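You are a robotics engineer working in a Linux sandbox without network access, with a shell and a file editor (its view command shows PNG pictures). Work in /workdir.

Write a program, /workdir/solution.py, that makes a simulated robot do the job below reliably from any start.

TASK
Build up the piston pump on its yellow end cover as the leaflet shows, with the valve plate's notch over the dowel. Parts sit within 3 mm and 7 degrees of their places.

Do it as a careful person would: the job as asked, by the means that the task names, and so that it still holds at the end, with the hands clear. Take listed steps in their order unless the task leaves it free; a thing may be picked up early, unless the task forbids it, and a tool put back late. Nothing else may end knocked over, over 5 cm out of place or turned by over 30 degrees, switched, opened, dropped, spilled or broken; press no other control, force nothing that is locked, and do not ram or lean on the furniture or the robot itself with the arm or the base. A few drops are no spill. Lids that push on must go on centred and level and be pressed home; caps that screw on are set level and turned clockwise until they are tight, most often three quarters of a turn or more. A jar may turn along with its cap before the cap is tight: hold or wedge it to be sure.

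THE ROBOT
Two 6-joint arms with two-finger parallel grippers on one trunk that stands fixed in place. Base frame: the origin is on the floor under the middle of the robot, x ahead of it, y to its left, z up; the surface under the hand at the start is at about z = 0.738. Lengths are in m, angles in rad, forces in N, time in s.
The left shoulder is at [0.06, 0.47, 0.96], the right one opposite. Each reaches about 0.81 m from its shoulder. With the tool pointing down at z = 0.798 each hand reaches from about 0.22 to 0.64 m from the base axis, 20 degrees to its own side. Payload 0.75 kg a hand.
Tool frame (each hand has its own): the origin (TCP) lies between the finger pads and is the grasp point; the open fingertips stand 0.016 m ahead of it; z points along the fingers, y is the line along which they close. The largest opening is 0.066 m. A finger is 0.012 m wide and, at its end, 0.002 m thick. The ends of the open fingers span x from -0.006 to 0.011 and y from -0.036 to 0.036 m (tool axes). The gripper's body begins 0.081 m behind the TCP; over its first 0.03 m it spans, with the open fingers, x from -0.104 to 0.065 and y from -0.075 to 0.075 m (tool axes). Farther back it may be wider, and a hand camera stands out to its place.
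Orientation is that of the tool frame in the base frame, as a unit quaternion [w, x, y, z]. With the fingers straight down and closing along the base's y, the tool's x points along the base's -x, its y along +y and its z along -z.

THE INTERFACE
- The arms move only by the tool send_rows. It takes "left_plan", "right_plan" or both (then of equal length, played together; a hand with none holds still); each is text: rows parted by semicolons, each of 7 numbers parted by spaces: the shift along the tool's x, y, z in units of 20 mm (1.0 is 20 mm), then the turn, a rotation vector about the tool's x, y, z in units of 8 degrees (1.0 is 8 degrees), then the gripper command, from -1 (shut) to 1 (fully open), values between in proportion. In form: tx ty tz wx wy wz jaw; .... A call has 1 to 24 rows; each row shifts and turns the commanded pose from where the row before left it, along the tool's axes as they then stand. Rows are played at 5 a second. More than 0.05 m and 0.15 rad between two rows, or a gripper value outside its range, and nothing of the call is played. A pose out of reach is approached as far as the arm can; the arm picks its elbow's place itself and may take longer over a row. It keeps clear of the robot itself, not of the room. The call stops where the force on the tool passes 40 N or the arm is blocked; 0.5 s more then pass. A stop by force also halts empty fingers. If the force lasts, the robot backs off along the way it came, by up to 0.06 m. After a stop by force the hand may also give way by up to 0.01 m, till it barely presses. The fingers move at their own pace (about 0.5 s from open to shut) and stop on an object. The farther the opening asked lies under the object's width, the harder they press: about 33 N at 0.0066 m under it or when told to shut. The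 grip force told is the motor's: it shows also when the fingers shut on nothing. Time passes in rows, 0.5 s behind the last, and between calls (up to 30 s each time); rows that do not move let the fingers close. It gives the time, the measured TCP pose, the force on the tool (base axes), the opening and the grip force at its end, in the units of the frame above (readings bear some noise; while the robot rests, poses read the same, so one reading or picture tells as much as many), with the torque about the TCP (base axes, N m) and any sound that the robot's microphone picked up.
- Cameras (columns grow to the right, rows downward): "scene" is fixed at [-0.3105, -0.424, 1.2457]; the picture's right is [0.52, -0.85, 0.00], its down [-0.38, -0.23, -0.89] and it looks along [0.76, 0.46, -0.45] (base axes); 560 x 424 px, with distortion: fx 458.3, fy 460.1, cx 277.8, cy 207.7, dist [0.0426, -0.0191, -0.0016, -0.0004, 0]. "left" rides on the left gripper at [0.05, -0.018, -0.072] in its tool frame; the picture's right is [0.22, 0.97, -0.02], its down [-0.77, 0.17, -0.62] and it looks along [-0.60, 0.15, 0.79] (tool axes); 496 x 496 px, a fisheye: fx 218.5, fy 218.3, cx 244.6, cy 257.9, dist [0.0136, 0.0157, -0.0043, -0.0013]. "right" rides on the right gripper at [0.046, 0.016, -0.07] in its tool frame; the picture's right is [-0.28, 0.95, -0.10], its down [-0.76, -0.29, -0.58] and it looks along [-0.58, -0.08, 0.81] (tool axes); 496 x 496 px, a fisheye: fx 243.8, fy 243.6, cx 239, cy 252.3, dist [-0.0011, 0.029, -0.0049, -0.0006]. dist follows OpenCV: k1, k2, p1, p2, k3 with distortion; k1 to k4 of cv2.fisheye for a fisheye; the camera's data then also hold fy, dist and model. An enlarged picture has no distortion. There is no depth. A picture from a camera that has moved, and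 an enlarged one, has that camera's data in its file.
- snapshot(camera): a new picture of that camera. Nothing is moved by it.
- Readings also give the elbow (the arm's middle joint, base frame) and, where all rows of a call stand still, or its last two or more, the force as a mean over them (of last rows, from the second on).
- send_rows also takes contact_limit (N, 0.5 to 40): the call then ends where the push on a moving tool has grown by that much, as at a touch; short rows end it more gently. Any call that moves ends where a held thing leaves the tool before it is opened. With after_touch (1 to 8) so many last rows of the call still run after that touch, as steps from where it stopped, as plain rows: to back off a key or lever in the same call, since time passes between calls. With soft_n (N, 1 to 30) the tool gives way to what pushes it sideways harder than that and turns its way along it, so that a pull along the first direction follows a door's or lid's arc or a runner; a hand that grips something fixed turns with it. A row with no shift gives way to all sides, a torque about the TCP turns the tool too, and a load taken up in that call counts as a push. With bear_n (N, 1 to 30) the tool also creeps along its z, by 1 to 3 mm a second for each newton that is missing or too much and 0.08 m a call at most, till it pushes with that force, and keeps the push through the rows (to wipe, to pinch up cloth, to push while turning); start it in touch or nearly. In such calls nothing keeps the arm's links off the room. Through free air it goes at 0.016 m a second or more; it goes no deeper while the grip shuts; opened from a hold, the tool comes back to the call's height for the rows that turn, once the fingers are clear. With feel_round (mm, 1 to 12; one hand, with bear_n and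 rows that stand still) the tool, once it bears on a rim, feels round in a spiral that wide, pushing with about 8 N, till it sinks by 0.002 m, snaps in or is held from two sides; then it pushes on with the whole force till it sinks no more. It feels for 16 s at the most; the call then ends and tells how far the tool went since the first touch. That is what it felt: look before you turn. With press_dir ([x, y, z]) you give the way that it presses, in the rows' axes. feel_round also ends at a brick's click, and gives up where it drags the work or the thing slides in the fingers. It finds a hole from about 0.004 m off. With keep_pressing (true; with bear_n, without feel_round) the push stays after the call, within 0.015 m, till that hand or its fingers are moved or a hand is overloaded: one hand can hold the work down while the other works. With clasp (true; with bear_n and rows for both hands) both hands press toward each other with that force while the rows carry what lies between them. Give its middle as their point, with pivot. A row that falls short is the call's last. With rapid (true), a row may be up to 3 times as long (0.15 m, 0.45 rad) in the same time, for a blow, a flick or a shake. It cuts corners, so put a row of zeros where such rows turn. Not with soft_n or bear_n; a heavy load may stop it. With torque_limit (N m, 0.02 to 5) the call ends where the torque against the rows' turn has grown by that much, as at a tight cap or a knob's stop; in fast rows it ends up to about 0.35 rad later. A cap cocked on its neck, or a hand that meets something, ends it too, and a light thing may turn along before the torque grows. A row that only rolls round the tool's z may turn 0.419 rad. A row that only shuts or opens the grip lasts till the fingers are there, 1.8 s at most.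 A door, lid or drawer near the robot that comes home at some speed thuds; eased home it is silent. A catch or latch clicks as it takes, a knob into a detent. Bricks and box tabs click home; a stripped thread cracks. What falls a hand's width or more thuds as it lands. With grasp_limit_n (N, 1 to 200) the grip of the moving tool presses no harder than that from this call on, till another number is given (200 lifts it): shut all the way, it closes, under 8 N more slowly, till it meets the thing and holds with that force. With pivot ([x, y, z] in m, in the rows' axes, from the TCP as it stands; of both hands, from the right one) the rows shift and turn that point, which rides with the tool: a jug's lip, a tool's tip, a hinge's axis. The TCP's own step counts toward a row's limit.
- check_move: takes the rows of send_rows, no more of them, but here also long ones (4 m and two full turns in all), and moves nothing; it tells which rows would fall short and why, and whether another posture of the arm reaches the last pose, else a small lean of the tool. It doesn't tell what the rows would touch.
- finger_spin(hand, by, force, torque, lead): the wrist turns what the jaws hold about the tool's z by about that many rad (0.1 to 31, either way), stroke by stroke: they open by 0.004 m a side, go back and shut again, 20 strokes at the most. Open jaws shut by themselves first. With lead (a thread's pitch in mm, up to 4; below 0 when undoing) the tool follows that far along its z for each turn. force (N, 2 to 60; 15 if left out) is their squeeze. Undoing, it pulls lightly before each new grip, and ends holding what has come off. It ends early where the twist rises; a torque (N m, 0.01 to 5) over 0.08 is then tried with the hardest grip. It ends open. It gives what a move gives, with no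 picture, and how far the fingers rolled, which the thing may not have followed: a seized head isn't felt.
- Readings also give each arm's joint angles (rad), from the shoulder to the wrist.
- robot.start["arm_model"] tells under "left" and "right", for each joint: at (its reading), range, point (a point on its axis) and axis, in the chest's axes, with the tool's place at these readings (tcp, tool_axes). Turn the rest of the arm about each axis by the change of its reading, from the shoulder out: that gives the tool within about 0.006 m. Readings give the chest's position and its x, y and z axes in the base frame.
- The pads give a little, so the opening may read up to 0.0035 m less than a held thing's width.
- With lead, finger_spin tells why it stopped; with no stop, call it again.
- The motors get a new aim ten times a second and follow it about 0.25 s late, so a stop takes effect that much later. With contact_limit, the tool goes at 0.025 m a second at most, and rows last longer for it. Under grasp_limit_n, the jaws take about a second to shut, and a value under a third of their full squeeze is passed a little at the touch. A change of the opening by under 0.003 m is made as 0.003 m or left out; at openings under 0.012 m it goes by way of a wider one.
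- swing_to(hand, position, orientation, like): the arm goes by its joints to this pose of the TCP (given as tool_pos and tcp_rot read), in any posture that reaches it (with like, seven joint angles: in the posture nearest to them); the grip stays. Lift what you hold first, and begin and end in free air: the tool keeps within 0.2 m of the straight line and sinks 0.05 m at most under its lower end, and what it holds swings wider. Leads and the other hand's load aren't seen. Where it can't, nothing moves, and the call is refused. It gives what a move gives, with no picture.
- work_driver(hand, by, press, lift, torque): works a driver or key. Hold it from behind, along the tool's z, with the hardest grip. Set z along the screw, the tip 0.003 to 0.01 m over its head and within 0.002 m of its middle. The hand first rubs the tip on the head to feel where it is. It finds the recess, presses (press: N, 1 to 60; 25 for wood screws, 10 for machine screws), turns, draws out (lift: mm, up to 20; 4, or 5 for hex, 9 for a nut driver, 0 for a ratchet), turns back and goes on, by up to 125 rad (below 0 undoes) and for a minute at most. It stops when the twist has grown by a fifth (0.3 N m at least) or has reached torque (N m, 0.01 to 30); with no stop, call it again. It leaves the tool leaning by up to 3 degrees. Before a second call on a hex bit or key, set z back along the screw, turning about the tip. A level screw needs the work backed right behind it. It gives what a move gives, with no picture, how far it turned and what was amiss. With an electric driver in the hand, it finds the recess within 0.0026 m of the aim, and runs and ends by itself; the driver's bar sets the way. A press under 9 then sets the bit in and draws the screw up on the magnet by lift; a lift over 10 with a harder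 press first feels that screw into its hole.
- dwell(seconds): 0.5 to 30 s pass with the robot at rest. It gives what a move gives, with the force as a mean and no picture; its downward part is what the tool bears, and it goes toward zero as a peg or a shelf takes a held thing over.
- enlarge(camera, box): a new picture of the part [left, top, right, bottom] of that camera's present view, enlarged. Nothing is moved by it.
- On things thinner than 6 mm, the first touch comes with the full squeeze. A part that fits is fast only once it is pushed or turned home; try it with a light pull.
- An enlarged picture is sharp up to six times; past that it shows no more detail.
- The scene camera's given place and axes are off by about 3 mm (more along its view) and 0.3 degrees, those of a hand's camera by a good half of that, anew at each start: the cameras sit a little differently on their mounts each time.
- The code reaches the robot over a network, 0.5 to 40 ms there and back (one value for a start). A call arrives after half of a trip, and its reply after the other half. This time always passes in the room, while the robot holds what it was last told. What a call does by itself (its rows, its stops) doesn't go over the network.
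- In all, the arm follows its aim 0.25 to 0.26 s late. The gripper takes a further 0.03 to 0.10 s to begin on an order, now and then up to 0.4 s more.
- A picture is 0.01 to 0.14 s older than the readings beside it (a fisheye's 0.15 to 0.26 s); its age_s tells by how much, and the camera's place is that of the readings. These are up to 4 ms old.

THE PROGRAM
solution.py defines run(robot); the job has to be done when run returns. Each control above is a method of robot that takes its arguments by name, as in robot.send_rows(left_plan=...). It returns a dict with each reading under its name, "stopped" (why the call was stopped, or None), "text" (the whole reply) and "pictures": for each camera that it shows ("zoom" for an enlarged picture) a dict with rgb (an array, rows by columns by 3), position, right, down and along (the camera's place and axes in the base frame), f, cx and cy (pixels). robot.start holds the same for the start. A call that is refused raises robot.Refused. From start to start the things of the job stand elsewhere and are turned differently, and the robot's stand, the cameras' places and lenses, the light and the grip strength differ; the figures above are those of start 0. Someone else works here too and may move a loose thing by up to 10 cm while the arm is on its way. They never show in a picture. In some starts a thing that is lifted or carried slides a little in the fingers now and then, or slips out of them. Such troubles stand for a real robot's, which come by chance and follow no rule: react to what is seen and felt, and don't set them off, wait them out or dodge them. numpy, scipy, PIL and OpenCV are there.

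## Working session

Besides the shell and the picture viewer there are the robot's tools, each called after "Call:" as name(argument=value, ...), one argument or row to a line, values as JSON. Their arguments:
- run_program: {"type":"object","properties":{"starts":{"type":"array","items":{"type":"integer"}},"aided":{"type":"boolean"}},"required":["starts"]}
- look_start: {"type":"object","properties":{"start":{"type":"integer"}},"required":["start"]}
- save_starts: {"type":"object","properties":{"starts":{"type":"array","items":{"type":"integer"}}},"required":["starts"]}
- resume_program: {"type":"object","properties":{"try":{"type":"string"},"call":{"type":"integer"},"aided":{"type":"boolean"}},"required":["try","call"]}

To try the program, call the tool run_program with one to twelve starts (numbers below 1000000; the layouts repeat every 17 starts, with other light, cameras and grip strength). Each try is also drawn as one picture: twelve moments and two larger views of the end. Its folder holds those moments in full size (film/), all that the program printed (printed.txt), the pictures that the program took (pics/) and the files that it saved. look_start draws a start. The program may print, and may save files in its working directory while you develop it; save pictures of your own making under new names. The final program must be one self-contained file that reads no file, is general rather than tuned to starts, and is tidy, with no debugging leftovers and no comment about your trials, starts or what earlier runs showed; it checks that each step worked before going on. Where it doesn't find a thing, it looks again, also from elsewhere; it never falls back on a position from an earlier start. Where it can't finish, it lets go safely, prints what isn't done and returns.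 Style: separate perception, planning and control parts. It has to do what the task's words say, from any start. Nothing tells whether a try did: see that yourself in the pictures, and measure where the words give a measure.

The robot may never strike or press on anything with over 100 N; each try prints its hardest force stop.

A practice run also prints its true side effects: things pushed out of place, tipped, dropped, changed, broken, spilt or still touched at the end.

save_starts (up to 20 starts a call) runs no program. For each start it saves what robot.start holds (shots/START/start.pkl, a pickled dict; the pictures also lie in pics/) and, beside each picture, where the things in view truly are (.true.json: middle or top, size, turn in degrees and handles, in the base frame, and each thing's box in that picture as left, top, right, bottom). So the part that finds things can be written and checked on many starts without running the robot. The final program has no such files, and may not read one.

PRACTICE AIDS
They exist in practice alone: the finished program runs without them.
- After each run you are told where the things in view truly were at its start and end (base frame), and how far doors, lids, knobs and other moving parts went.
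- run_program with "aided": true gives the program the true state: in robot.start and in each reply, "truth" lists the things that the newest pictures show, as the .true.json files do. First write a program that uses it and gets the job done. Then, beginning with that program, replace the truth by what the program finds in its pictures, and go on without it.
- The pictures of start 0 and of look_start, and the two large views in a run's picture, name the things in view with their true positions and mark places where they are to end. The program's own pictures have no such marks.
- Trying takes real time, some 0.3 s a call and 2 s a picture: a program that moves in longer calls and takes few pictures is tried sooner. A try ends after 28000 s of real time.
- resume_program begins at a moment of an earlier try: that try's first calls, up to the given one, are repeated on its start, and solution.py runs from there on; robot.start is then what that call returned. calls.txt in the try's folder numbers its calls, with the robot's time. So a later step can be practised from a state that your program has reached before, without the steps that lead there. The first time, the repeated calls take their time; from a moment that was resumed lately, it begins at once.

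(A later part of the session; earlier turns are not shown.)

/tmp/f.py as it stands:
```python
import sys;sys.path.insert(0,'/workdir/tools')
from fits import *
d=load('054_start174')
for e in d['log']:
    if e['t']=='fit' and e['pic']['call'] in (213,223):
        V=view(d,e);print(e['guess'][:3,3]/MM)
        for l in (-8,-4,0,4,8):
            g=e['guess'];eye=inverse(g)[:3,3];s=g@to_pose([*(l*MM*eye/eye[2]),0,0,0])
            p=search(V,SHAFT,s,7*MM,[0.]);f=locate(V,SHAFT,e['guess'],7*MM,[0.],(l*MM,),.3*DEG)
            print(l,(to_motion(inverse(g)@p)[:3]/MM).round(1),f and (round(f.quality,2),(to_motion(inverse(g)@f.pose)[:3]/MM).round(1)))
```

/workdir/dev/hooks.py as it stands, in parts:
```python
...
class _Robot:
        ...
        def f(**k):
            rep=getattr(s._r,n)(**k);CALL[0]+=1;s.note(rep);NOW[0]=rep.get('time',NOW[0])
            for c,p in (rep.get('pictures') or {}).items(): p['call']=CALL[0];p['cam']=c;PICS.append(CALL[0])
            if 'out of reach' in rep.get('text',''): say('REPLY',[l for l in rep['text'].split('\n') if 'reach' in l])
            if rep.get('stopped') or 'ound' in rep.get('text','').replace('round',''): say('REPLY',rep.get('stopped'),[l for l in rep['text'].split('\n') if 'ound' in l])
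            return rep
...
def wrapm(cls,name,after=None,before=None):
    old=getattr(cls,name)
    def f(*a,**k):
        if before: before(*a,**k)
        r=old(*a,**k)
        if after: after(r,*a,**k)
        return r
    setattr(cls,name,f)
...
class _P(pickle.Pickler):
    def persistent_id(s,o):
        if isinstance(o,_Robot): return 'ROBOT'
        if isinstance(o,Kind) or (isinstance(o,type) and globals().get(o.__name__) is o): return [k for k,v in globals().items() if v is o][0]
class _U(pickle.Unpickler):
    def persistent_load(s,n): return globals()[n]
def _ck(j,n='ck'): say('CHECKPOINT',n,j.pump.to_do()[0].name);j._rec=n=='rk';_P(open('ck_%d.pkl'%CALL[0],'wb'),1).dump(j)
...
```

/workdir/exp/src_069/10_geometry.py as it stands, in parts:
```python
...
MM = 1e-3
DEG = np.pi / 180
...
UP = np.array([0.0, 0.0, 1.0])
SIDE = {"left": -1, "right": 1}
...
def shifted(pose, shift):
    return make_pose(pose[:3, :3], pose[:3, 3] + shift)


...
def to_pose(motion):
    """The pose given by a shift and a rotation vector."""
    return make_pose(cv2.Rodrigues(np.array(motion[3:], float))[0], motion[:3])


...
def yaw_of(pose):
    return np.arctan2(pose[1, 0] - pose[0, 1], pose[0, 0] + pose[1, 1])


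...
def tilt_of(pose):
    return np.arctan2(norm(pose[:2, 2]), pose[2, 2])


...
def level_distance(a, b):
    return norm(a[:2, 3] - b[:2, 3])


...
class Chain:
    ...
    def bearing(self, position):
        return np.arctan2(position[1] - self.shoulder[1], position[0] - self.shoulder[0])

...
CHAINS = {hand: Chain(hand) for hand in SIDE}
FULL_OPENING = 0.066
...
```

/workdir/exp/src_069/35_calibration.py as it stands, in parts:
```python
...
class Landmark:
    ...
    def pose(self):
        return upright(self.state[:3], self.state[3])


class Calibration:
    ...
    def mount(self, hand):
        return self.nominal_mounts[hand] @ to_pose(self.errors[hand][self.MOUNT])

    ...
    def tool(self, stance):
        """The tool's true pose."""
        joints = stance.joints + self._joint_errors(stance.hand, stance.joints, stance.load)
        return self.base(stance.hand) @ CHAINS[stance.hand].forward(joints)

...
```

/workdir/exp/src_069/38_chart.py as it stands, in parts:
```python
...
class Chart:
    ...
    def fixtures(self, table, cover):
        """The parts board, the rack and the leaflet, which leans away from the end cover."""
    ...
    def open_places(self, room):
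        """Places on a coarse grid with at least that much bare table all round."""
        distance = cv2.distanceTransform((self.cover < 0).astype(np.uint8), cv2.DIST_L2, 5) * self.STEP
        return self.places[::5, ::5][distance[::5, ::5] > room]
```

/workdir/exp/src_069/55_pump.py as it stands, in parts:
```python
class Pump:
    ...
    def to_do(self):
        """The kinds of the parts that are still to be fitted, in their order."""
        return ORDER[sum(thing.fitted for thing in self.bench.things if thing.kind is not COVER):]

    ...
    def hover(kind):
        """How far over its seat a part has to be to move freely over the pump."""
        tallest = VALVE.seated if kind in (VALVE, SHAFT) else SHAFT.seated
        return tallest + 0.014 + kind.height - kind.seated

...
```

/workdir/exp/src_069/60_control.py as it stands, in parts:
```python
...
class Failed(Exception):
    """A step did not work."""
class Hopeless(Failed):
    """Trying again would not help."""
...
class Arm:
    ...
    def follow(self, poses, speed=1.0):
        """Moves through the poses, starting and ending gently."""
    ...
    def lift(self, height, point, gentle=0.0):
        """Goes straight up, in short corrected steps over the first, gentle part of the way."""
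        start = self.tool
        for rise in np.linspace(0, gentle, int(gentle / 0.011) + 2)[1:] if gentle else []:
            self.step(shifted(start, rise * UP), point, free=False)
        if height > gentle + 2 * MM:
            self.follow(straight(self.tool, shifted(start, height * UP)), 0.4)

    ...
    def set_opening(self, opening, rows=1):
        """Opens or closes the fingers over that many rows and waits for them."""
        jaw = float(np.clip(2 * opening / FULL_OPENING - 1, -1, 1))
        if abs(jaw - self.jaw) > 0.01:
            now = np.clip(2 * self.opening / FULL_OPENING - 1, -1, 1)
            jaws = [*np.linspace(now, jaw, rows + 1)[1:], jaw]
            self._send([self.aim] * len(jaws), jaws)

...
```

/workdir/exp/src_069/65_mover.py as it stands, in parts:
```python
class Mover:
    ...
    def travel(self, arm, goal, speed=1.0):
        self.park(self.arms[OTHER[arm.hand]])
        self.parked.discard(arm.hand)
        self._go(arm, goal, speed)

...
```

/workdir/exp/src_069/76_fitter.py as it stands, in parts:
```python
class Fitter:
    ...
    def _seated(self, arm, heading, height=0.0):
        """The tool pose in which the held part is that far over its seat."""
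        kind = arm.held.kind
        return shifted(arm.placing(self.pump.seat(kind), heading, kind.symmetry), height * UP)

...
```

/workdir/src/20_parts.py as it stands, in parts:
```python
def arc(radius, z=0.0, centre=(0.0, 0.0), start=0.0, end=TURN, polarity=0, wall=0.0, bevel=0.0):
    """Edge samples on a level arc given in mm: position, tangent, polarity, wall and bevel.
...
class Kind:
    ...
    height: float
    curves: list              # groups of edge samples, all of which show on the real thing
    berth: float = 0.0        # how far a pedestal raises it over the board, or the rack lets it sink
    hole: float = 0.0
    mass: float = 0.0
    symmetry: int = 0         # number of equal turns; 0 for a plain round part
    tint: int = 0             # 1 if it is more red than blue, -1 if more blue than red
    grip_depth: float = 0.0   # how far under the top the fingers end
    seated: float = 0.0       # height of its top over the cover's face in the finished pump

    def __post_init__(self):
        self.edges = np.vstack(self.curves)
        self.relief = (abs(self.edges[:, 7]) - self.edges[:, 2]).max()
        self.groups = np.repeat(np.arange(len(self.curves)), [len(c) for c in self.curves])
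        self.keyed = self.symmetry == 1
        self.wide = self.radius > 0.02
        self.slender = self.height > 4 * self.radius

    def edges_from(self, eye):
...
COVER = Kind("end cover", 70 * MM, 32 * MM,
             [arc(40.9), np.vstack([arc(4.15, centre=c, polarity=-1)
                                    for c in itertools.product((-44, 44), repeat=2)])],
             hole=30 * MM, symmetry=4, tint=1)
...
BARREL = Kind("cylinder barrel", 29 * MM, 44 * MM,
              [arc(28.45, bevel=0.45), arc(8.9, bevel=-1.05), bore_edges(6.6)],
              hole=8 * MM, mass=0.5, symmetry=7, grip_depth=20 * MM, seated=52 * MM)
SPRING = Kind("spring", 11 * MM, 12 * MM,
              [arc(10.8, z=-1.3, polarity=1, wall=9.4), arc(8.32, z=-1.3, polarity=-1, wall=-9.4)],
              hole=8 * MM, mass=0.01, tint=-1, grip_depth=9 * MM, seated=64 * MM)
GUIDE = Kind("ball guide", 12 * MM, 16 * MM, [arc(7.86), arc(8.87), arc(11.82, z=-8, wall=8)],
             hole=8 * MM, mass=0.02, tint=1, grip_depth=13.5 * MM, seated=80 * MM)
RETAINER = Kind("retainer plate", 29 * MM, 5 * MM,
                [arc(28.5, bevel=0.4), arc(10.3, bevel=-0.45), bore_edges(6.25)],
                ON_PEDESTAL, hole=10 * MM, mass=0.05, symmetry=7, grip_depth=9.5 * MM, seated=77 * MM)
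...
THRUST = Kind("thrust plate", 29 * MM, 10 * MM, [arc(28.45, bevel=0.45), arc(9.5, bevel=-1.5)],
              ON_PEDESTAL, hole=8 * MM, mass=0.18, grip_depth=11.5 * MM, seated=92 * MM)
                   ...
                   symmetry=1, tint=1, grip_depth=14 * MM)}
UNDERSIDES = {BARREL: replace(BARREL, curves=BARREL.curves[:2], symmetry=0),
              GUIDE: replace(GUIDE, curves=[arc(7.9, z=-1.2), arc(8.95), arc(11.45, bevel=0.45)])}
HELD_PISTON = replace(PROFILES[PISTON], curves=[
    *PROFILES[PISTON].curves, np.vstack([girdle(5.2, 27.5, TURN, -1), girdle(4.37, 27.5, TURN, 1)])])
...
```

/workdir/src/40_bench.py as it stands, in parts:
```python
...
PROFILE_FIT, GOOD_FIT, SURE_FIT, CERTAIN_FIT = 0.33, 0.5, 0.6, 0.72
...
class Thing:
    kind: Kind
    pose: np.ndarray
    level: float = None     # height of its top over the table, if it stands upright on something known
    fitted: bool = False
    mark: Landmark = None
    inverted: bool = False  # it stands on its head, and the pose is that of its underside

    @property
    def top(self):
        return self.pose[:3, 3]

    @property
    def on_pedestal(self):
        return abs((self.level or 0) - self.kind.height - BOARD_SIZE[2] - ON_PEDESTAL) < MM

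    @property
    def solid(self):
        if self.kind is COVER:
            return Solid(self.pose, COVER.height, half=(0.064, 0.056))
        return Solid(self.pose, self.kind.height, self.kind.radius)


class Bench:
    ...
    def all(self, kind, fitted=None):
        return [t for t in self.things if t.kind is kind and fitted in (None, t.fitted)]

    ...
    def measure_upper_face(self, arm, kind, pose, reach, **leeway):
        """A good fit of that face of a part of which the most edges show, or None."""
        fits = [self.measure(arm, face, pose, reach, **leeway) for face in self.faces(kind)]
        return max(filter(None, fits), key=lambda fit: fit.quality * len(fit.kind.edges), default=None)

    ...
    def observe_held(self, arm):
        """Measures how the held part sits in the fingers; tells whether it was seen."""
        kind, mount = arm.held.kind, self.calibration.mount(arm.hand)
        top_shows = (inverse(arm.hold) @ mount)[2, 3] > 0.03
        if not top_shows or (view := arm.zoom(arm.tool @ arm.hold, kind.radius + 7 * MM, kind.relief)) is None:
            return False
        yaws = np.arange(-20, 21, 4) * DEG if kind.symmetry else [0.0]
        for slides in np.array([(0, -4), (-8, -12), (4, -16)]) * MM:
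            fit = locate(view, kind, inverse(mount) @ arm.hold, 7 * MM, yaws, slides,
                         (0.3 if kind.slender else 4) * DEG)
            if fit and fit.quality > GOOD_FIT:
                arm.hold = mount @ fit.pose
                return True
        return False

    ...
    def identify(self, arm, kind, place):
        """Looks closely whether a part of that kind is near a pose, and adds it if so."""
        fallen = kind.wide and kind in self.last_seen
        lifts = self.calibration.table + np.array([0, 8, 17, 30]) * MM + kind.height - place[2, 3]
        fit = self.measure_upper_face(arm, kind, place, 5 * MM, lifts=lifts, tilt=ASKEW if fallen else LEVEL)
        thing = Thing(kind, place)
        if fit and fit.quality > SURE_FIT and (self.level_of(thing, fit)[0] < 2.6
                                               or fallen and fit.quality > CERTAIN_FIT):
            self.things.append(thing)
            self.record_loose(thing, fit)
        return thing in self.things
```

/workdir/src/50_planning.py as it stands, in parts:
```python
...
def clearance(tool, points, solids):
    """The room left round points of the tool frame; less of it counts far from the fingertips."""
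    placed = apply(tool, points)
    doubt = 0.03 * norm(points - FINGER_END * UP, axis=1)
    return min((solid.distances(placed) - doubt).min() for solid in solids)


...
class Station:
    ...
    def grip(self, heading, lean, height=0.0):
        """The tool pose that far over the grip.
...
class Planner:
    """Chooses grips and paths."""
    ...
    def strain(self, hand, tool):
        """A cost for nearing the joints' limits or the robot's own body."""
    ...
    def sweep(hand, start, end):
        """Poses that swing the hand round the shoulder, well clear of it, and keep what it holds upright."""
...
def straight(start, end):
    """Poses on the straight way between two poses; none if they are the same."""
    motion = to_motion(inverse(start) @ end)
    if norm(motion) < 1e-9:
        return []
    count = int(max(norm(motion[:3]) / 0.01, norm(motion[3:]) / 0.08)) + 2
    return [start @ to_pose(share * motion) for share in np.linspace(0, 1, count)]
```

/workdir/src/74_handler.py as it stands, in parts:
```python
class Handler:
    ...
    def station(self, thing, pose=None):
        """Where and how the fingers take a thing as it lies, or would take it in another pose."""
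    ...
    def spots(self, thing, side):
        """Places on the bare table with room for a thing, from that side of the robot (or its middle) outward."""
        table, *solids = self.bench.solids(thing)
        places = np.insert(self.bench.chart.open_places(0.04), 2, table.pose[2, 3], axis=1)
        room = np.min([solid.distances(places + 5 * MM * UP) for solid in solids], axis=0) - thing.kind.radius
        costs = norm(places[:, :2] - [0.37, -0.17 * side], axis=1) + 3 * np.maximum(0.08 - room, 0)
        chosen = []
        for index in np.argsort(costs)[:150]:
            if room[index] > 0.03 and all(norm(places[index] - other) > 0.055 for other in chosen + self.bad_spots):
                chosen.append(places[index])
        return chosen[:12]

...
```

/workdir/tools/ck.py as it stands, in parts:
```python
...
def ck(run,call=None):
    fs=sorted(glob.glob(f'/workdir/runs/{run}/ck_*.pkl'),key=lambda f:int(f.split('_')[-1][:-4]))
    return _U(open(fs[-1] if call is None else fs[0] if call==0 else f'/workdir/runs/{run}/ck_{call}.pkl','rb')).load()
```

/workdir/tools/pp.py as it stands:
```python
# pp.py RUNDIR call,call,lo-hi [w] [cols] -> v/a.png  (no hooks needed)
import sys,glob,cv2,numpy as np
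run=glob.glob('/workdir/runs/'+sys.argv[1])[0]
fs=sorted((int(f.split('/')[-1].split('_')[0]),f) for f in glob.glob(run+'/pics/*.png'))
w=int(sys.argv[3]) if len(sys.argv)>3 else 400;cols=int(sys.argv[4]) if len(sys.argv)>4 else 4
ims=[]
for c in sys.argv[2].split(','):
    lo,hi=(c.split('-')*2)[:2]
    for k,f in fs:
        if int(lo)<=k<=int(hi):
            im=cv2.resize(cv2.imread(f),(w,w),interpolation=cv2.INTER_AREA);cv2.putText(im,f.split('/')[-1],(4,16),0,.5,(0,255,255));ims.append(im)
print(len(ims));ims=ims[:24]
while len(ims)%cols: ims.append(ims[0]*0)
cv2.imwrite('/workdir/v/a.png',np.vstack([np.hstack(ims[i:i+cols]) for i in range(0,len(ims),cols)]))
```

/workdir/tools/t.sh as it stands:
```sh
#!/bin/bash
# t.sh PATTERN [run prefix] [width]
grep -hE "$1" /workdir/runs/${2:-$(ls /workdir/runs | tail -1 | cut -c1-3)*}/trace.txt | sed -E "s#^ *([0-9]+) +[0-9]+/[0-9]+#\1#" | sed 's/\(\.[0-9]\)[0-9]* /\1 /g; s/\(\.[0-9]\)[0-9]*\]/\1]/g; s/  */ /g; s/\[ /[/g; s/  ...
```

View /workdir/v/a.png

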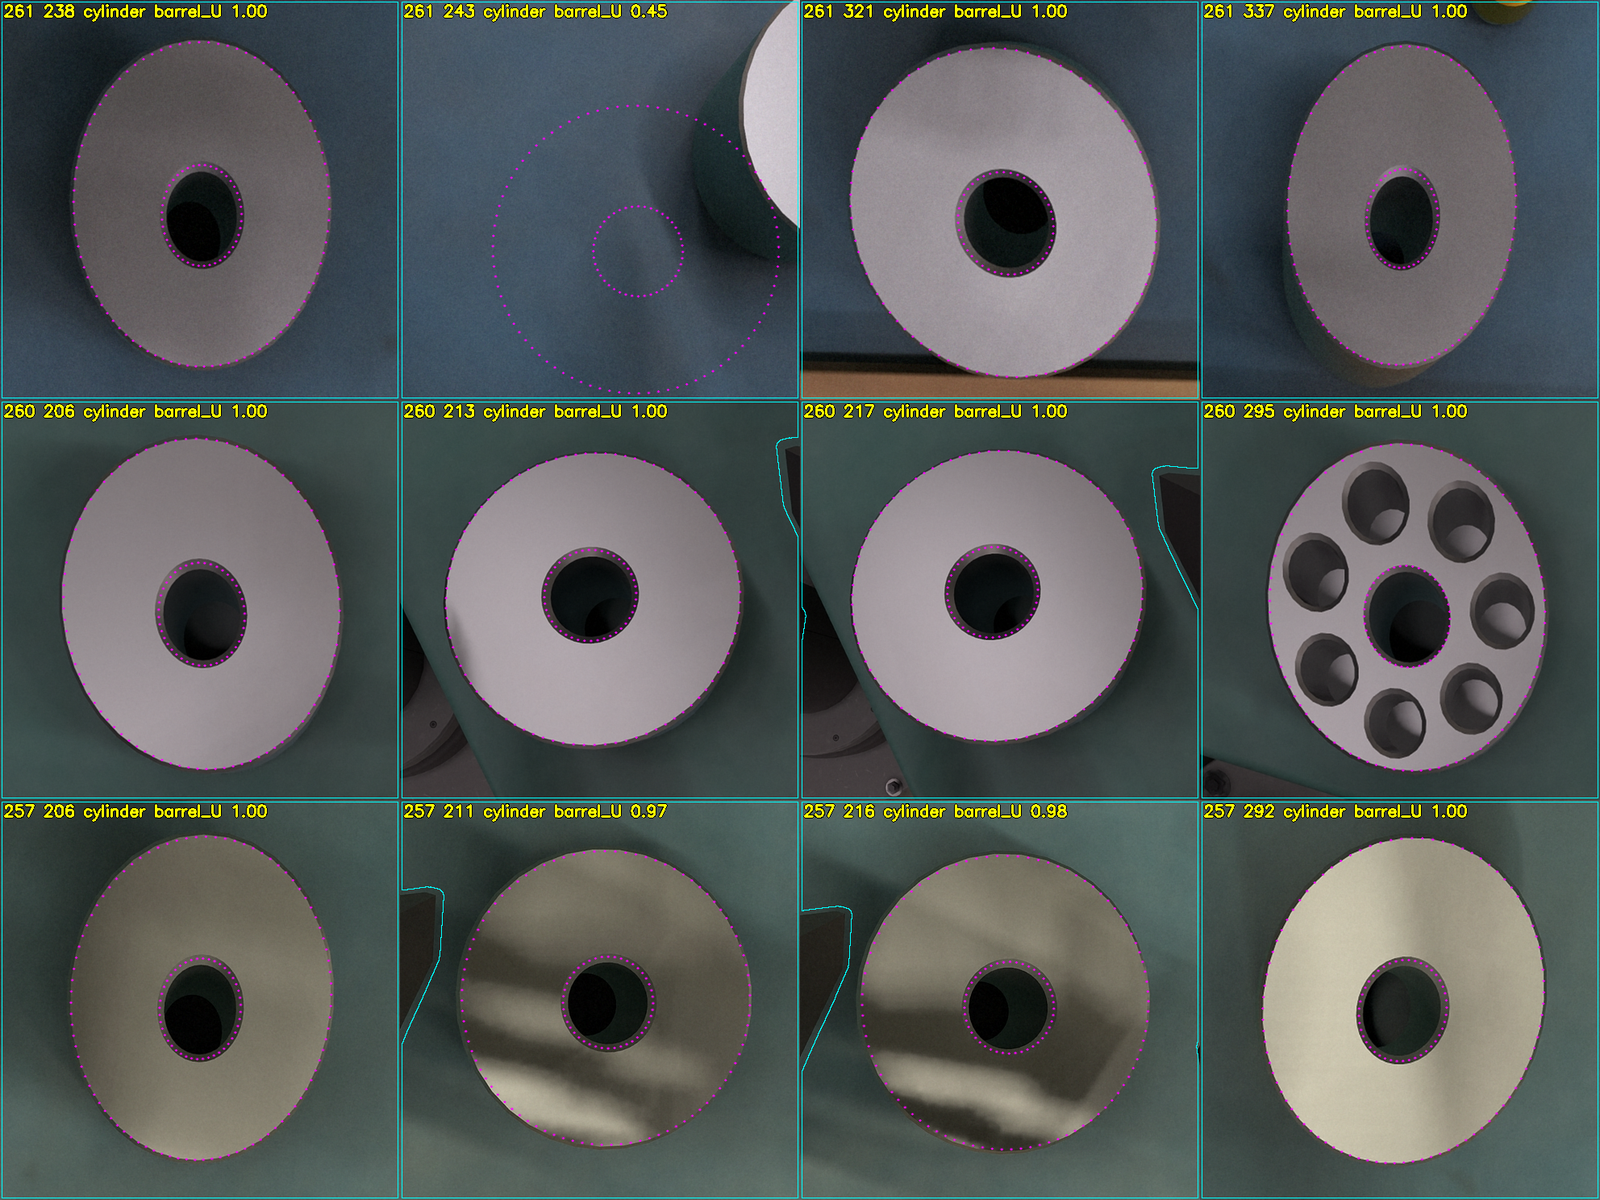

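```bash
cd /workdir; python3 - <<'E'
from tools.sub import sub
sub('20_parts.py','''    seated: float = 0.0       # height of its top over the cover's face in the finished pump
''','''    seated: float = 0.0       # height of its top over the cover's face in the finished pump
    favour: float = 0.0       # what its fit counts for more than that of the same part's other face
''')
sub('20_parts.py','''UNDERSIDES = {BARREL: replace(BARREL, curves=BARREL.curves[:2], symmetry=0),
              GUIDE: replace(GUIDE, curves=[arc(7.9, z=-1.2), arc(8.95), arc(11.45, bevel=0.45)])}''',
'''UNDERSIDES = {
    BARREL: replace(BARREL, curves=THRUST.curves, symmetry=0, favour=-0.25),
    GUIDE: replace(GUIDE, curves=[arc(7.9, z=-1.2), arc(8.95, polarity=-1), arc(11.45, bevel=0.45)], favour=0.1)}''')
sub('40_bench.py','''        """A good fit of that face of a part of which the most edges show, or None."""''','''        """A good fit of whichever face a part turns upward, or None."""''')
sub('40_bench.py','fit.quality * len(fit.kind.edges)','fit.quality + fit.kind.favour')
sub('40_bench.py','''or fallen and fit.quality > CERTAIN_FIT):''','''or fallen and fit.kind is kind and fit.quality > CERTAIN_FIT):''')
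sub('40_bench.py','''    @property
    def on_pedestal(self):''','''    @property
    def face(self):
        return UNDERSIDES[self.kind] if self.inverted else self.kind

    @property
    def on_pedestal(self):''')
sub('40_bench.py','''        kind, mount = arm.held.kind, self.calibration.mount(arm.hand)''','''        kind, mount = arm.held.face, self.calibration.mount(arm.hand)''')
sub('74_handler.py','''self.bench.chart.open_places(0.04), 2''','''self.bench.chart.open_places(0.07 if thing.inverted else 0.04), 2''')
E
cat dev/x_fall2.py; cat tools/turn.py; python3 tools/lint.py; cat runs/069_start260/printed.txt runs/069_start261/printed.txt; grep -n "left the tool" runs/069_start26[01]/calls.txt | cut -c1-200
```

```text
NPARTS=1
FALL=[SHAFT,BARREL,SPRING,GUIDE,RETAINER]
def _fall(f,arm,heading):
    k=arm.held.kind
    if k in FALL:
        FALL.remove(k)
        end=f._seated(arm,heading,f.pump.hover(k));P=Planner.sweep(arm.hand,arm.tool,end)
        P=[p for p in P[:int(len(P)*.6)+1] if level_distance(p,end)>.1] or P[:1]
        f.mover.travel(arm,P[-1],.7)
        arm.follow(straight(arm.tool,arm.tool@to_pose([0,0,0,0,-.2,0])),.5)
        print('fall',k.name,(arm.tool@arm.hold)[:3,3].round(3))
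        arm.set_opening(FULL_OPENING);arm.lift(.03,arm.foot);arm.set_opening(0.)
        raise Failed('let fall')
wrapm(Fitter,'insert',before=_fall)
from tools.ck import *
import re
rng=np.random.default_rng(int(sys.argv[1]))
runs=sorted(glob.glob('runs/06[56]_*'))
def at(run,kind):
    c=[l.split()[0] for l in open(run+'/trace.txt') if 'CHECKPOINT ck '+kind.name in l]
    return ck(run[5:],int(c[0])) if c else None
for n in range(int(sys.argv[2])):
    kind,mode=[(BARREL,'inv'),(BARREL,'lie'),(GUIDE,'inv'),(GUIDE,'lie'),(SPRING,'lie')][n%5]
    run=runs[rng.integers(len(runs))];j=at(run,kind)
    if not j: continue
    b,h=j.bench,j.handler;t=b.all(kind)[0];c=b.all(COVER)[0]
    for _ in range(99):
        p=t.top+(c.top-t.top)*rng.uniform(0,.7)+rng.normal(0,.04,3)
        if p[0]>.3 and all(o.solid.aside(p)>kind.radius+8*MM for o in b.things if o is not t) and all(abs(f.aside(p))>kind.radius for f in b.fixtures[:2]): break
    z=max([b.calibration.table]+[f.pose[2,3] for f in b.fixtures[:2] if f.aside(p)<0])
    if mode=='inv': t.pose=upright([*p[:2],z+kind.height]);t.inverted=True
    else: t.pose=b.bedded(kind,upright(p,rng.uniform(0,TURN)))@kind.from_profile
    t.level=None
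    def onward(st):
        pl=j.planner.plan(st,j.pump.station(kind),SIDE,kind.symmetry);return pl.cost if pl else np.inf
    out=[];t0=time.process_time()
    for k in range(4):
        if not(lies(t.pose) or t.inverted) and np.isfinite(onward(h.station(t))): out.append('OK');break
        m=h.next_move(t,j.mover.nearest_arm(t.top).hand,onward)
        if not m: out.append('NONE');break
        pl,there=m;st=h.station(t)
        out.append('%s L%.0f c%.1f o%.1f/%.1f %s %s'%(pl.hand[0],pl.lean/DEG,pl.cost,j.planner.overload(pl.hand,st.grip(pl.pick_heading,pl.lean),kind.mass),j.planner.overload(pl.hand,there.grip(pl.place_heading,pl.lean),kind.mass),'lie' if lies(there.pose) else 'up',there.top[:2]))
        t.pose=there.pose
        if t.inverted: t.pose,t.inverted=t.pose@kind.other_end,False
    print(run[-3:],kind.name[:6],mode,p[:2],*out,'%.0fs'%(time.process_time()-t0),sep=' | ',flush=True)
undefined top self
unused ['run']
unknown attrs {'heappush', 'cache', 'as_matrix', 'from_quat', 'Refused', 'as_quat', 'heappop', 'from_matrix'}
long []
Trying again: the cylinder barrel is no longer where it was
Trying again: stopped in row 14 (right hand): the held thing left the tool; the commanded pose is now the measured one
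Stopping, as the cylinder barrel cannot be found. Not fitted: cylinder barrel, spring, ball guide, retainer plate, piston, piston, piston, piston, piston, piston, piston, thrust plate.
Trying again: stopped in row 5 (left hand): the held thing left the tool; the commanded pose is now the measured one
Trying again: the retainer plate does not go in
Trying again: the retainer plate does not go in
Trying again: the retainer plate does not go in
Trying again: the retainer plate does not go in
Trying again: the retainer plate does not go in
Trying again: the retainer plate does not go in
Trying again: the retainer plate does not go in
Stopping, as the retainer plate does not go in. Not fitted: retainer plate, piston, piston, piston, piston, piston, piston, piston, thrust plate.
```

```bash
cd /workdir; cat dev/resume.py dev/x_n1.py tools/build.sh; cat > dev/x_fall3.py <<'E'
FALL=[BARREL,SPRING,GUIDE]
def _fall(f,arm,heading):
    k=arm.held.kind
    if k in FALL:
        FALL.remove(k)
        end=f._seated(arm,heading,f.pump.hover(k));P=Planner.sweep(arm.hand,shifted(arm.tool,.03*UP),end)
        P=[p for p in P[:int(len(P)*.45)+1] if level_distance(p,end)>.13] or P[:1]
        f.mover.travel(arm,P[-1],.7)
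        arm.follow(straight(arm.tool,arm.tool@to_pose([0,0,0,0,.6,0])),.5)
        print('fall',k.name,(arm.tool@arm.hold)[:3,3].round(3),tilt_of(arm.tool@arm.hold)/DEG)
        arm.set_opening(FULL_OPENING);arm.lift(.03,arm.foot);arm.set_opening(0.)
        raise Failed('let fall')
wrapm(Fitter,'insert',before=_fall)
E
cat > dev/x_upto.py <<'E'
def _upto(j):
    if j.pump.to_do()[0] is RETAINER: raise Hopeless('enough')
wrapm(Job,'fit_next',before=_upto)
E
tools/build.sh hooks x_fall3 x_upto
```

```text
def _load(robot):
    global ROBOT
    import base64,zlib,io
    ROBOT=robot;job=JOB[0]=_U(io.BytesIO(zlib.decompress(base64.b64decode(CK)))).load();CALL[0]=CKCALL
    for h,a in job.mover.arms.items(): a.partner=job.mover.arms[OTHER[h]];a.__dict__.setdefault('aim_known',False)
    for k,v in dict(ahead=0.,gripping=False,force=6.).items(): job.steady.__dict__.setdefault(k,v)
    job.handler.bad_spots=[]
    return job
def _run(robot):
    job=_load(robot)
    first=[job._rec]
    def step():
        if first and first.pop(): raise Failed('resumed')
        if job.pump.to_do()[0] is VALVE: job.gather_pistons()
    job.attempt(step)
    for _ in range(globals().get('NPARTS',99)):
        if job.pump.to_do(): job.attempt(job.fit_next)
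    job.withdraw()
NPARTS=1
#!/bin/bash
# [CK=runs/X/ck_N.pkl] build.sh [dev files...]  -> solution.py
cd /workdir; cat src/[0-9]*.py > solution.py
if [ -n "$CK" ]; then python3 -c "
import base64,zlib,re
print('\n\nCK=%r;CKCALL=%s'%(base64.b64encode(zlib.compress(open('$CK','rb').read())),re.findall(r'ck_(\d+)','$CK')[0]))" >> solution.py; fi
for f in "$@"; do cat dev/$f.py >> solution.py; done; python3 -c "import ast;ast.parse(open('solution.py').read())" && wc -l solution.py
2924 solution.py
```

Call:
run_program(
  starts=[260,261,258,263],
  aided=true,
)

```text
start 260: the program ran to its end; ended at 633 s after 437 calls; force stops 0; side effects: none; picture: runs/071_start260/film.png
truly, at the start (base frame, m): valve plate middle [0.325, 0.175, 0.766], turned -170.0 degrees; cylinder barrel middle [0.34, -0.086, 0.766], turned -158.0 degrees; barrel spring middle [0.569, 0.177, 0.75], turned -95.0 degrees; ball guide middle [0.386, 0.387, 0.761], turned -169.0 degrees; retainer plate middle [0.319, 0.264, 0.764], turned 117.0 degrees; drive shaft middle [0.534, -0.327, 0.813], turned -52.0 degrees; thrust plate middle [0.315, 0.351, 0.767], turned -155.0 degrees; pump piston middle [0.401, -0.271, 0.771], turned 53.0 degrees; pump piston middle [0.326, -0.292, 0.771], turned 10.0 degrees; pump piston middle [0.357, -0.329, 0.771], turned 136.0 degrees; pump piston middle [0.414, -0.376, 0.771], turned -3.0 degrees; pump piston middle [0.403, -0.148, 0.771], turned 180.0 degrees; pump piston middle [0.53, -0.243, 0.775], turned -157.0 degrees; pump piston middle [0.68, -0.278, 0.771], turned 122.0 degrees; pump end cover middle [0.483, -0.006, 0.763], turned -80.0 degrees; parts board middle [0.368, 0.266, 0.754], turned -87.0 degrees
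truly, at the end (base frame, m): valve plate middle [0.483, -0.006, 0.78], turned -80.0 degrees; cylinder barrel middle [0.483, -0.006, 0.806], turned 125.0 degrees; barrel spring middle [0.583, 0.014, 0.75], turned 141.0 degrees; retainer plate middle [0.319, 0.264, 0.764], turned 117.0 degrees; drive shaft middle [0.483, -0.006, 0.819], turned -41.0 degrees; thrust plate middle [0.315, 0.351, 0.767], turned -155.0 degrees; pump piston middle [0.401, -0.271, 0.771], turned 53.0 degrees; pump piston middle [0.326, -0.292, 0.771], turned 10.0 degrees; pump piston middle [0.357, -0.329, 0.771], turned 136.0 degrees; pump piston middle [0.414, -0.376, 0.771], turned -3.0 degrees; pump piston middle [0.403, -0.148, 0.771], turned 180.0 degrees; pump piston middle [0.531, -0.243, 0.775], turned -157.0 degrees; pump piston middle [0.68, -0.278, 0.771], turned 122.0 degrees; piston block middle [0.507, -0.265, 0.759], turned -87.0 degrees; parts board middle [0.368, 0.266, 0.754], turned -87.0 degrees
fall cylinder barrel [ 0.35 -0.07  0.85] 32.26287635460272
Trying again: let fall
fall spring [0.54 0.1  0.84] 34.182793857061945
Trying again: let fall
Trying again: the spring is out of reach
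Trying again: the spring is out of reach
Trying again: the spring is out of reach
Trying again: the spring is out of reach
Trying again: the spring is out of reach
Trying again: the spring is out of reach
Stopping, as the spring is out of reach. Not fitted: spring, ball guide, retainer plate, piston, piston, piston, piston, piston, piston, piston, thrust plate.

start 261: the program ran to its end; ended at 361 s after 329 calls; force stops 0; side effects: none; picture: runs/071_start261/film.png
truly, at the start (base frame, m): valve plate middle [0.332, 0.149, 0.763], turned -123.0 degrees; cylinder barrel middle [0.523, 0.415, 0.763], turned -133.0 degrees; barrel spring middle [0.46, 0.132, 0.756], turned -96.0 degrees; ball guide middle [0.534, 0.187, 0.749], turned -146.0 degrees; retainer plate middle [0.315, 0.235, 0.762], turned -56.0 degrees; drive shaft middle [0.523, -0.304, 0.81], turned -2.0 degrees; thrust plate middle [0.297, 0.322, 0.764], turned 46.0 degrees; pump piston middle [0.35, -0.009, 0.769], turned -81.0 degrees; pump piston middle [0.338, -0.127, 0.769], turned -38.0 degrees; pump piston middle [0.344, -0.267, 0.769], turned 119.0 degrees; pump piston middle [0.56, -0.389, 0.769], turned -72.0 degrees; pump piston middle [0.609, -0.031, 0.769], turned 28.0 degrees; pump piston middle [0.591, -0.142, 0.769], turned 30.0 degrees; pump piston middle [0.609, -0.231, 0.769], turned -24.0 degrees; parts board middle [0.361, 0.245, 0.752], turned -79.0 degrees; pump end cover middle [0.475, -0.008, 0.761], turned -60.0 degrees
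truly, at the end (base frame, m): valve plate middle [0.475, -0.008, 0.777], turned -60.0 degrees; cylinder barrel middle [0.623, 0.099, 0.763], turned -133.0 degrees; barrel spring middle [0.46, 0.132, 0.756], turned -96.0 degrees; ball guide middle [0.534, 0.187, 0.749], turned -146.0 degrees; retainer plate middle [0.315, 0.235, 0.762], turned -56.0 degrees; drive shaft middle [0.475, -0.008, 0.816], turned 34.0 degrees; thrust plate middle [0.297, 0.322, 0.764], turned 46.0 degrees; pump piston middle [0.35, -0.009, 0.769], turned -81.0 degrees; pump piston middle [0.338, -0.127, 0.769], turned -38.0 degrees; pump piston middle [0.344, -0.267, 0.769], turned 119.0 degrees; pump piston middle [0.56, -0.389, 0.769], turned -72.0 degrees; pump piston middle [0.609, -0.031, 0.769], turned 28.0 degrees; pump piston middle [0.591, -0.142, 0.769], turned 30.0 degrees; pump piston middle [0.609, -0.231, 0.769], turned -24.0 degrees; leaflet middle [0.764, 0.054, 0.874], turned -84.0 degrees; piston block middle [0.486, -0.246, 0.756], turned -80.0 degrees
fall cylinder barrel [0.54 0.25 0.89] 33.267396447868805
Trying again: let fall
nce(o,Kind) or (isinstance(o,type) and globals().get(o.__name__) is o): return [k for k,v in globals().items() if v is o][0]
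                                                                                             ~~~~~~~~~~~~~~~~~~~~~~~~~~~~~~~~~~~~~~~~~~^^^
IndexError: list index out of range

start 258: the program ran to its end; ended at 593 s after 486 calls; force stops 0; side effects: none; picture: runs/071_start258/film.png
truly, at the start (base frame, m): valve plate middle [0.409, 0.213, 0.762], turned 133.0 degrees; cylinder barrel middle [0.534, 0.191, 0.771], turned 143.0 degrees; barrel spring middle [0.335, 0.102, 0.746], turned -169.0 degrees; ball guide middle [0.558, 0.344, 0.757], turned -39.0 degrees; retainer plate middle [0.422, 0.299, 0.76], turned 62.0 degrees; drive shaft middle [0.445, -0.307, 0.809], turned -83.0 degrees; thrust plate middle [0.437, 0.386, 0.763], turned -44.0 degrees; pump piston middle [0.321, -0.093, 0.767], turned 8.0 degrees; pump piston middle [0.411, -0.215, 0.771], turned -136.0 degrees; pump piston middle [0.332, -0.216, 0.767], turned 153.0 degrees; pump piston middle [0.531, -0.364, 0.767], turned -16.0 degrees; pump piston middle [0.552, -0.014, 0.767], turned -3.0 degrees; pump piston middle [0.573, -0.14, 0.767], turned -121.0 degrees; pump piston middle [0.55, -0.233, 0.767], turned 113.0 degrees; pump end cover middle [0.449, 0.012, 0.759], turned -74.0 degrees; piston block middle [0.432, -0.24, 0.755], turned -100.0 degrees
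truly, at the end (base frame, m): valve plate middle [0.45, 0.012, 0.776], turned -77.0 degrees; cylinder barrel middle [0.45, 0.011, 0.802], turned 131.0 degrees; barrel spring middle [0.45, 0.012, 0.83], turned 87.0 degrees; ball guide middle [0.633, 0.191, 0.748], turned -115.0 degrees; retainer plate middle [0.422, 0.299, 0.76], turned 62.0 degrees; drive shaft middle [0.45, 0.011, 0.815], turned -74.0 degrees; thrust plate middle [0.438, 0.386, 0.763], turned -44.0 degrees; pump piston middle [0.321, -0.093, 0.767], turned 8.0 degrees; pump piston middle [0.411, -0.215, 0.771], turned -136.0 degrees; pump piston middle [0.332, -0.216, 0.767], turned 153.0 degrees; pump piston middle [0.531, -0.364, 0.767], turned -16.0 degrees; pump piston middle [0.552, -0.014, 0.767], turned -3.0 degrees; pump piston middle [0.573, -0.14, 0.767], turned -121.0 degrees; pump piston middle [0.55, -0.233, 0.767], turned 113.0 degrees; parts board middle [0.471, 0.292, 0.75], turned -99.0 degrees; pump end cover middle [0.449, 0.012, 0.759], turned -74.0 degrees
Trying again: stopped in row 5 (left hand): the held thing left the tool; the commanded pose is now the measured one
fall spring [0.34 0.09 0.8 ] 33.15830421210769
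Trying again: let fall
fall ball guide [0.54 0.18 0.86] 33.519462381022784
Trying again: let fall
nce(o,Kind) or (isinstance(o,type) and globals().get(o.__name__) is o): return [k for k,v in globals().items() if v is o][0]
                                                                                             ~~~~~~~~~~~~~~~~~~~~~~~~~~~~~~~~~~~~~~~~~~^^^
IndexError: list index out of range

start 263: the program ran to its end; ended at 504 s after 397 calls; force stops 0; side effects: none; picture: runs/071_start263/film.png
truly, at the start (base frame, m): valve plate middle [0.318, 0.069, 0.764], turned 165.0 degrees; cylinder barrel middle [0.295, 0.353, 0.764], turned -167.0 degrees; barrel spring middle [0.337, 0.129, 0.757], turned -56.0 degrees; ball guide middle [0.583, 0.195, 0.75], turned -78.0 degrees; retainer plate middle [0.281, 0.148, 0.763], turned 120.0 degrees; drive shaft middle [0.709, -0.261, 0.811], turned 48.0 degrees; thrust plate middle [0.246, 0.229, 0.765], turned 142.0 degrees; pump piston middle [0.555, -0.328, 0.77], turned -10.0 degrees; pump piston middle [0.541, -0.245, 0.77], turned -139.0 degrees; pump piston middle [0.596, -0.403, 0.77], turned 15.0 degrees; pump piston middle [0.719, -0.377, 0.77], turned -145.0 degrees; pump piston middle [0.643, 0.007, 0.77], turned 97.0 degrees; pump piston middle [0.658, -0.194, 0.774], turned -132.0 degrees; pump piston middle [0.612, -0.367, 0.77], turned 118.0 degrees; parts board middle [0.326, 0.169, 0.753], turned -66.0 degrees; pump end cover middle [0.558, -0.027, 0.761], turned -58.0 degrees
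truly, at the end (base frame, m): valve plate middle [0.559, -0.027, 0.778], turned -58.0 degrees; cylinder barrel middle [0.55, 0.069, 0.771], turned -64.0 degrees; barrel spring middle [0.337, 0.129, 0.757], turned -56.0 degrees; ball guide middle [0.583, 0.195, 0.75], turned -78.0 degrees; retainer plate middle [0.281, 0.148, 0.763], turned 119.0 degrees; drive shaft middle [0.558, -0.027, 0.817], turned 76.0 degrees; thrust plate middle [0.246, 0.229, 0.765], turned 142.0 degrees; pump piston middle [0.555, -0.328, 0.77], turned -10.0 degrees; pump piston middle [0.541, -0.245, 0.77], turned -139.0 degrees; pump piston middle [0.596, -0.403, 0.77], turned 15.0 degrees; pump piston middle [0.719, -0.377, 0.77], turned -145.0 degrees; pump piston middle [0.415, -0.123, 0.77], turned 96.0 degrees; pump piston middle [0.657, -0.192, 0.774], turned -131.0 degrees; pump piston middle [0.612, -0.367, 0.77], turned 118.0 degrees; parts board middle [0.325, 0.169, 0.753], turned -66.0 degrees; piston block middle [0.65, -0.224, 0.757], turned -52.0 degrees
fall cylinder barrel [0.45 0.21 0.88] 32.69855226908056
Trying again: let fall
Trying again: the cylinder barrel is out of reach
Trying again: the cylinder barrel is out of reach
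Trying again: the cylinder barrel is out of reach
Trying again: the cylinder barrel is out of reach
Trying again: the cylinder barrel is out of reach
Trying again: the cylinder barrel is out of reach
Stopping, as the cylinder barrel is out of reach. Not fitted: cylinder barrel, spring, ball guide, retainer plate, piston, piston, piston, piston, piston, piston, piston, thrust plate.
```

```bash
cd /workdir; python3 - <<'E'
s=open('dev/hooks.py').read()
s=s.replace("""        if isinstance(o,Kind) or (isinstance(o,type) and globals().get(o.__name__) is o): return [k for k,v in globals().items() if v is o][0]
""","""        if isinstance(o,Kind) and o in UNDERSIDES.values(): return 'UNDERSIDES[%s]'%('BARREL' if o.wide else 'GUIDE')
        if isinstance(o,Kind) or (isinstance(o,type) and globals().get(o.__name__) is o): return [k for k,v in globals().items() if v is o][0]
""").replace("return globals()[n]","return eval(n)")
open('dev/hooks.py','w').write(s)
E
cat tools/ck.py; tools/t.sh "CHECKPOINT|LYING.*True|TROUBLE|PICK" '071_start26[03]' | head -60; python3 - <<'E'
import cv2,glob,numpy as np
ims=[]
for r in (260,263,261,258):
    f=sorted(glob.glob('/workdir/runs/071_start%d/film/*'%r));print(f[-3:])
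E
```

```text
from tools.lib import *
import tools.lib as _l
class _U(pickle.Unpickler):
    def persistent_load(s,n): return getattr(_l,n,None)
def ck(run,call=None):
    fs=sorted(glob.glob(f'/workdir/runs/{run}/ck_*.pkl'),key=lambda f:int(f.split('_')[-1][:-4]))
    return _U(open(fs[-1] if call is None else fs[0] if call==0 else f'/workdir/runs/{run}/ck_{call}.pkl','rb')).load()
118 CHECKPOINT ck valve plate
118 CHECKPOINT ck valve plate
118 PICK valve plate [322.3 173.7 769.] left lean 33 head -154 -> -64 cost 1.3 real 189 cpu 10
174 CHECKPOINT ck drive shaft
174 PICK drive shaft [528.7 -330.0 876.0] right lean 33 head 52 -> 63 cost 0.1 real 282 cpu 12
230 CHECKPOINT ck cylinder barrel
230 PICK cylinder barrel [336.8 -89.1 786.7] right lean 33 head 140 -> 63 cost 0.6 real 379 cpu 13
256 TROUBLE let fall
256 CHECKPOINT rk cylinder barrel
268 CHECKPOINT ck cylinder barrel
268 PICK cylinder barrel [288.9 4.5 785.5] right lean 33 head 128 -> 63 cost 0.5 real 443 cpu 17
336 CHECKPOINT ck spring
336 PICK spring [567.1 174.0 754.7] left lean 33 head -65 -> -64 cost 1.7 real 561 cpu 18
365 TROUBLE let fall
365 CHECKPOINT rk spring
378 CHECKPOINT ck spring
378 TROUBLE the spring is out of reach
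378 CHECKPOINT rk spring
387 CHECKPOINT ck spring
387 TROUBLE the spring is out of reach
387 CHECKPOINT rk spring
396 CHECKPOINT ck spring
396 TROUBLE the spring is out of reach
396 CHECKPOINT rk spring
406 CHECKPOINT ck spring
406 TROUBLE the spring is out of reach
406 CHECKPOINT rk spring
416 CHECKPOINT ck spring
416 TROUBLE the spring is out of reach
416 CHECKPOINT rk spring
427 CHECKPOINT ck spring
427 TROUBLE the spring is out of reach
427 CHECKPOINT rk spring
436 CHECKPOINT ck spring
436 TROUBLE the spring is out of reach
126 CHECKPOINT ck valve plate
126 PICK piston [638.2 7.8 795.0] left lean 49 head -34 -> -34 cost 2.3 real 158 cpu 11
173 CHECKPOINT ck valve plate
173 PICK valve plate [312.8 70.2 766.7] left lean 39 head -168 -> -30 cost 2.4 real 227 cpu 11
243 CHECKPOINT ck drive shaft
243 PICK drive shaft [706.8 -258.2 873.3] right lean 44 head 3 -> 27 cost 0.4 real 343 cpu 13
291 CHECKPOINT ck cylinder barrel
291 PICK cylinder barrel [290.3 354.1 783.7] left lean 44 head -118 -> -60 cost 3.1 real 421 cpu 14
317 TROUBLE let fall
317 CHECKPOINT rk cylinder barrel
332 LYING cylinder barrel True [564.6 80.9 768.1] [0.8 0.4 -0.]
332 CHECKPOINT ck cylinder barrel
332 TROUBLE the cylinder barrel is out of reach
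332 CHECKPOINT rk cylinder barrel
342 LYING cylinder barrel True [564.6 79.8 768.4] [0.9 0.4 0.]
342 CHECKPOINT ck cylinder barrel
342 TROUBLE the cylinder barrel is out of reach
342 CHECKPOINT rk cylinder barrel
354 LYING cylinder barrel True [564.5 79.8 768.5] [0.9 0.4 0.]
354 CHECKPOINT ck cylinder barrel
354 TROUBLE the cylinder barrel is out of reach
354 CHECKPOINT rk cylinder barrel
364 LYING cylinder barrel True [564.4 79.9 768.6] [0.9 0.4 0.]
364 CHECKPOINT ck cylinder barrel
364 TROUBLE the cylinder barrel is out of reach
['/workdir/runs/071_start260/film/09_395s.png', '/workdir/runs/071_start260/film/10_548s.png', '/workdir/runs/071_start260/film/11_633s.png']
['/workdir/runs/071_start263/film/09_326s.png', '/workdir/runs/071_start263/film/10_431s.png', '/workdir/runs/071_start263/film/11_504s.png']
['/workdir/runs/071_start261/film/09_249s.png', '/workdir/runs/071_start261/film/10_295s.png', '/workdir/runs/071_start261/film/11_361s.png']
['/workdir/runs/071_start258/film/09_386s.png', '/workdir/runs/071_start258/film/10_530s.png', '/workdir/runs/071_start258/film/11_593s.png']
```

View /workdir/runs/071_start263/film.png

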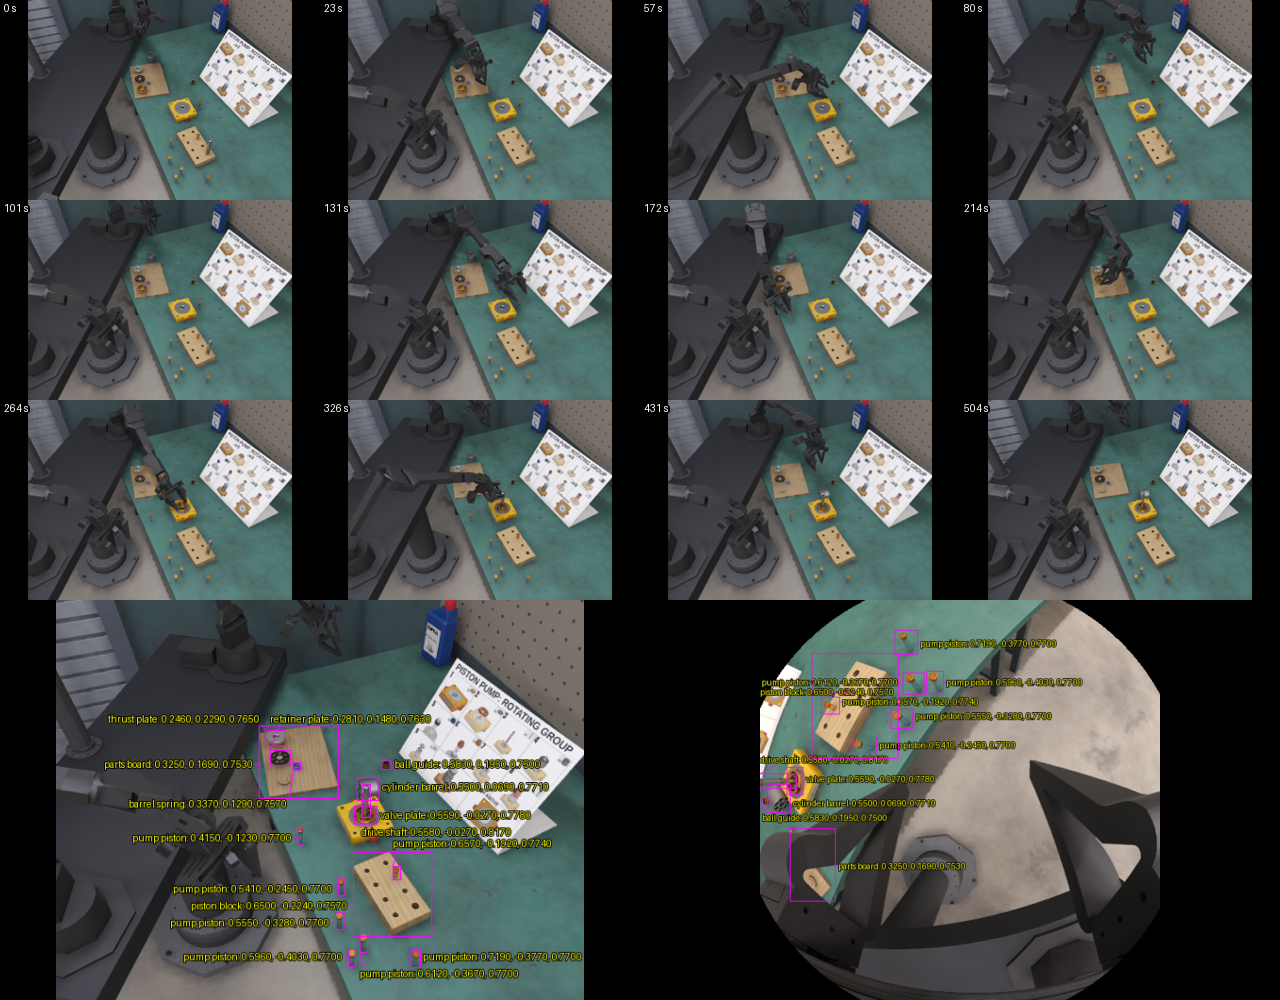

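```bash
cd /workdir; sed -i 's/return getattr(_l,n,None)/return None if n=="ROBOT" else eval(n,vars(_l))/' tools/ck.py; cat > tools/why.py <<'E'
from tools.ck import *
j=ck(sys.argv[1],int(sys.argv[2]));b=j.bench;P=j.planner;k=j.pump.to_do()[0];t=b.all(k,False)[0]
print(k.name,t.top,t.pose[:3,2],'cover',b.all(COVER)[0].top,yaw_of(b.all(COVER)[0].pose)/DEG,'leaf',b.fixtures[2].pose[:3,3])
st=j.handler.station(t);print('rise',st.rise,'depth',st.depth)
for hand in SIDE:
    be=CHAINS[hand].bearing(t.top);print(hand,be/DEG)
    for lean in P.LEANS:
        o=[]
        for sp in np.arange(-85,90,10)*DEG:
            tool=st.grip(be+sp,lean)
            if not np.isfinite(P.strain(hand,tool)+P.strain(hand,shifted(tool,st.rise*UP))): o.append('   .   ');continue
            c=[clearance(tool,st.points,[s]) for s in st.solids];o.append('%4.0f/%-2d'%(min(c)/MM,np.argmin(c)))
        print('%2.0f'%(lean/DEG),*o)
for i,s in enumerate(st.solids): print(i,s.pose[:3,3],s.height,s.radius,s.half)
E
python3 -m tools.why 071_start260 378; python3 tools/pp.py 071_start260 366-378 400 4
```

```text
3Traceback (most recent call last):
  File "<frozen runpy>", line 203, in _run_module_as_main
  File "<frozen runpy>", line 88, in _run_code
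  File "/workdir/tools/why.py", line 2, in <module>
    j=ck(sys.argv[1],int(sys.argv[2]));b=j.bench;P=j.planner;k=j.pump.to_do()[0];t=b.all(k,False)[0]
                                                                                   ~~~~~~~~~~~~~~^^^
IndexError: list index out of range
```

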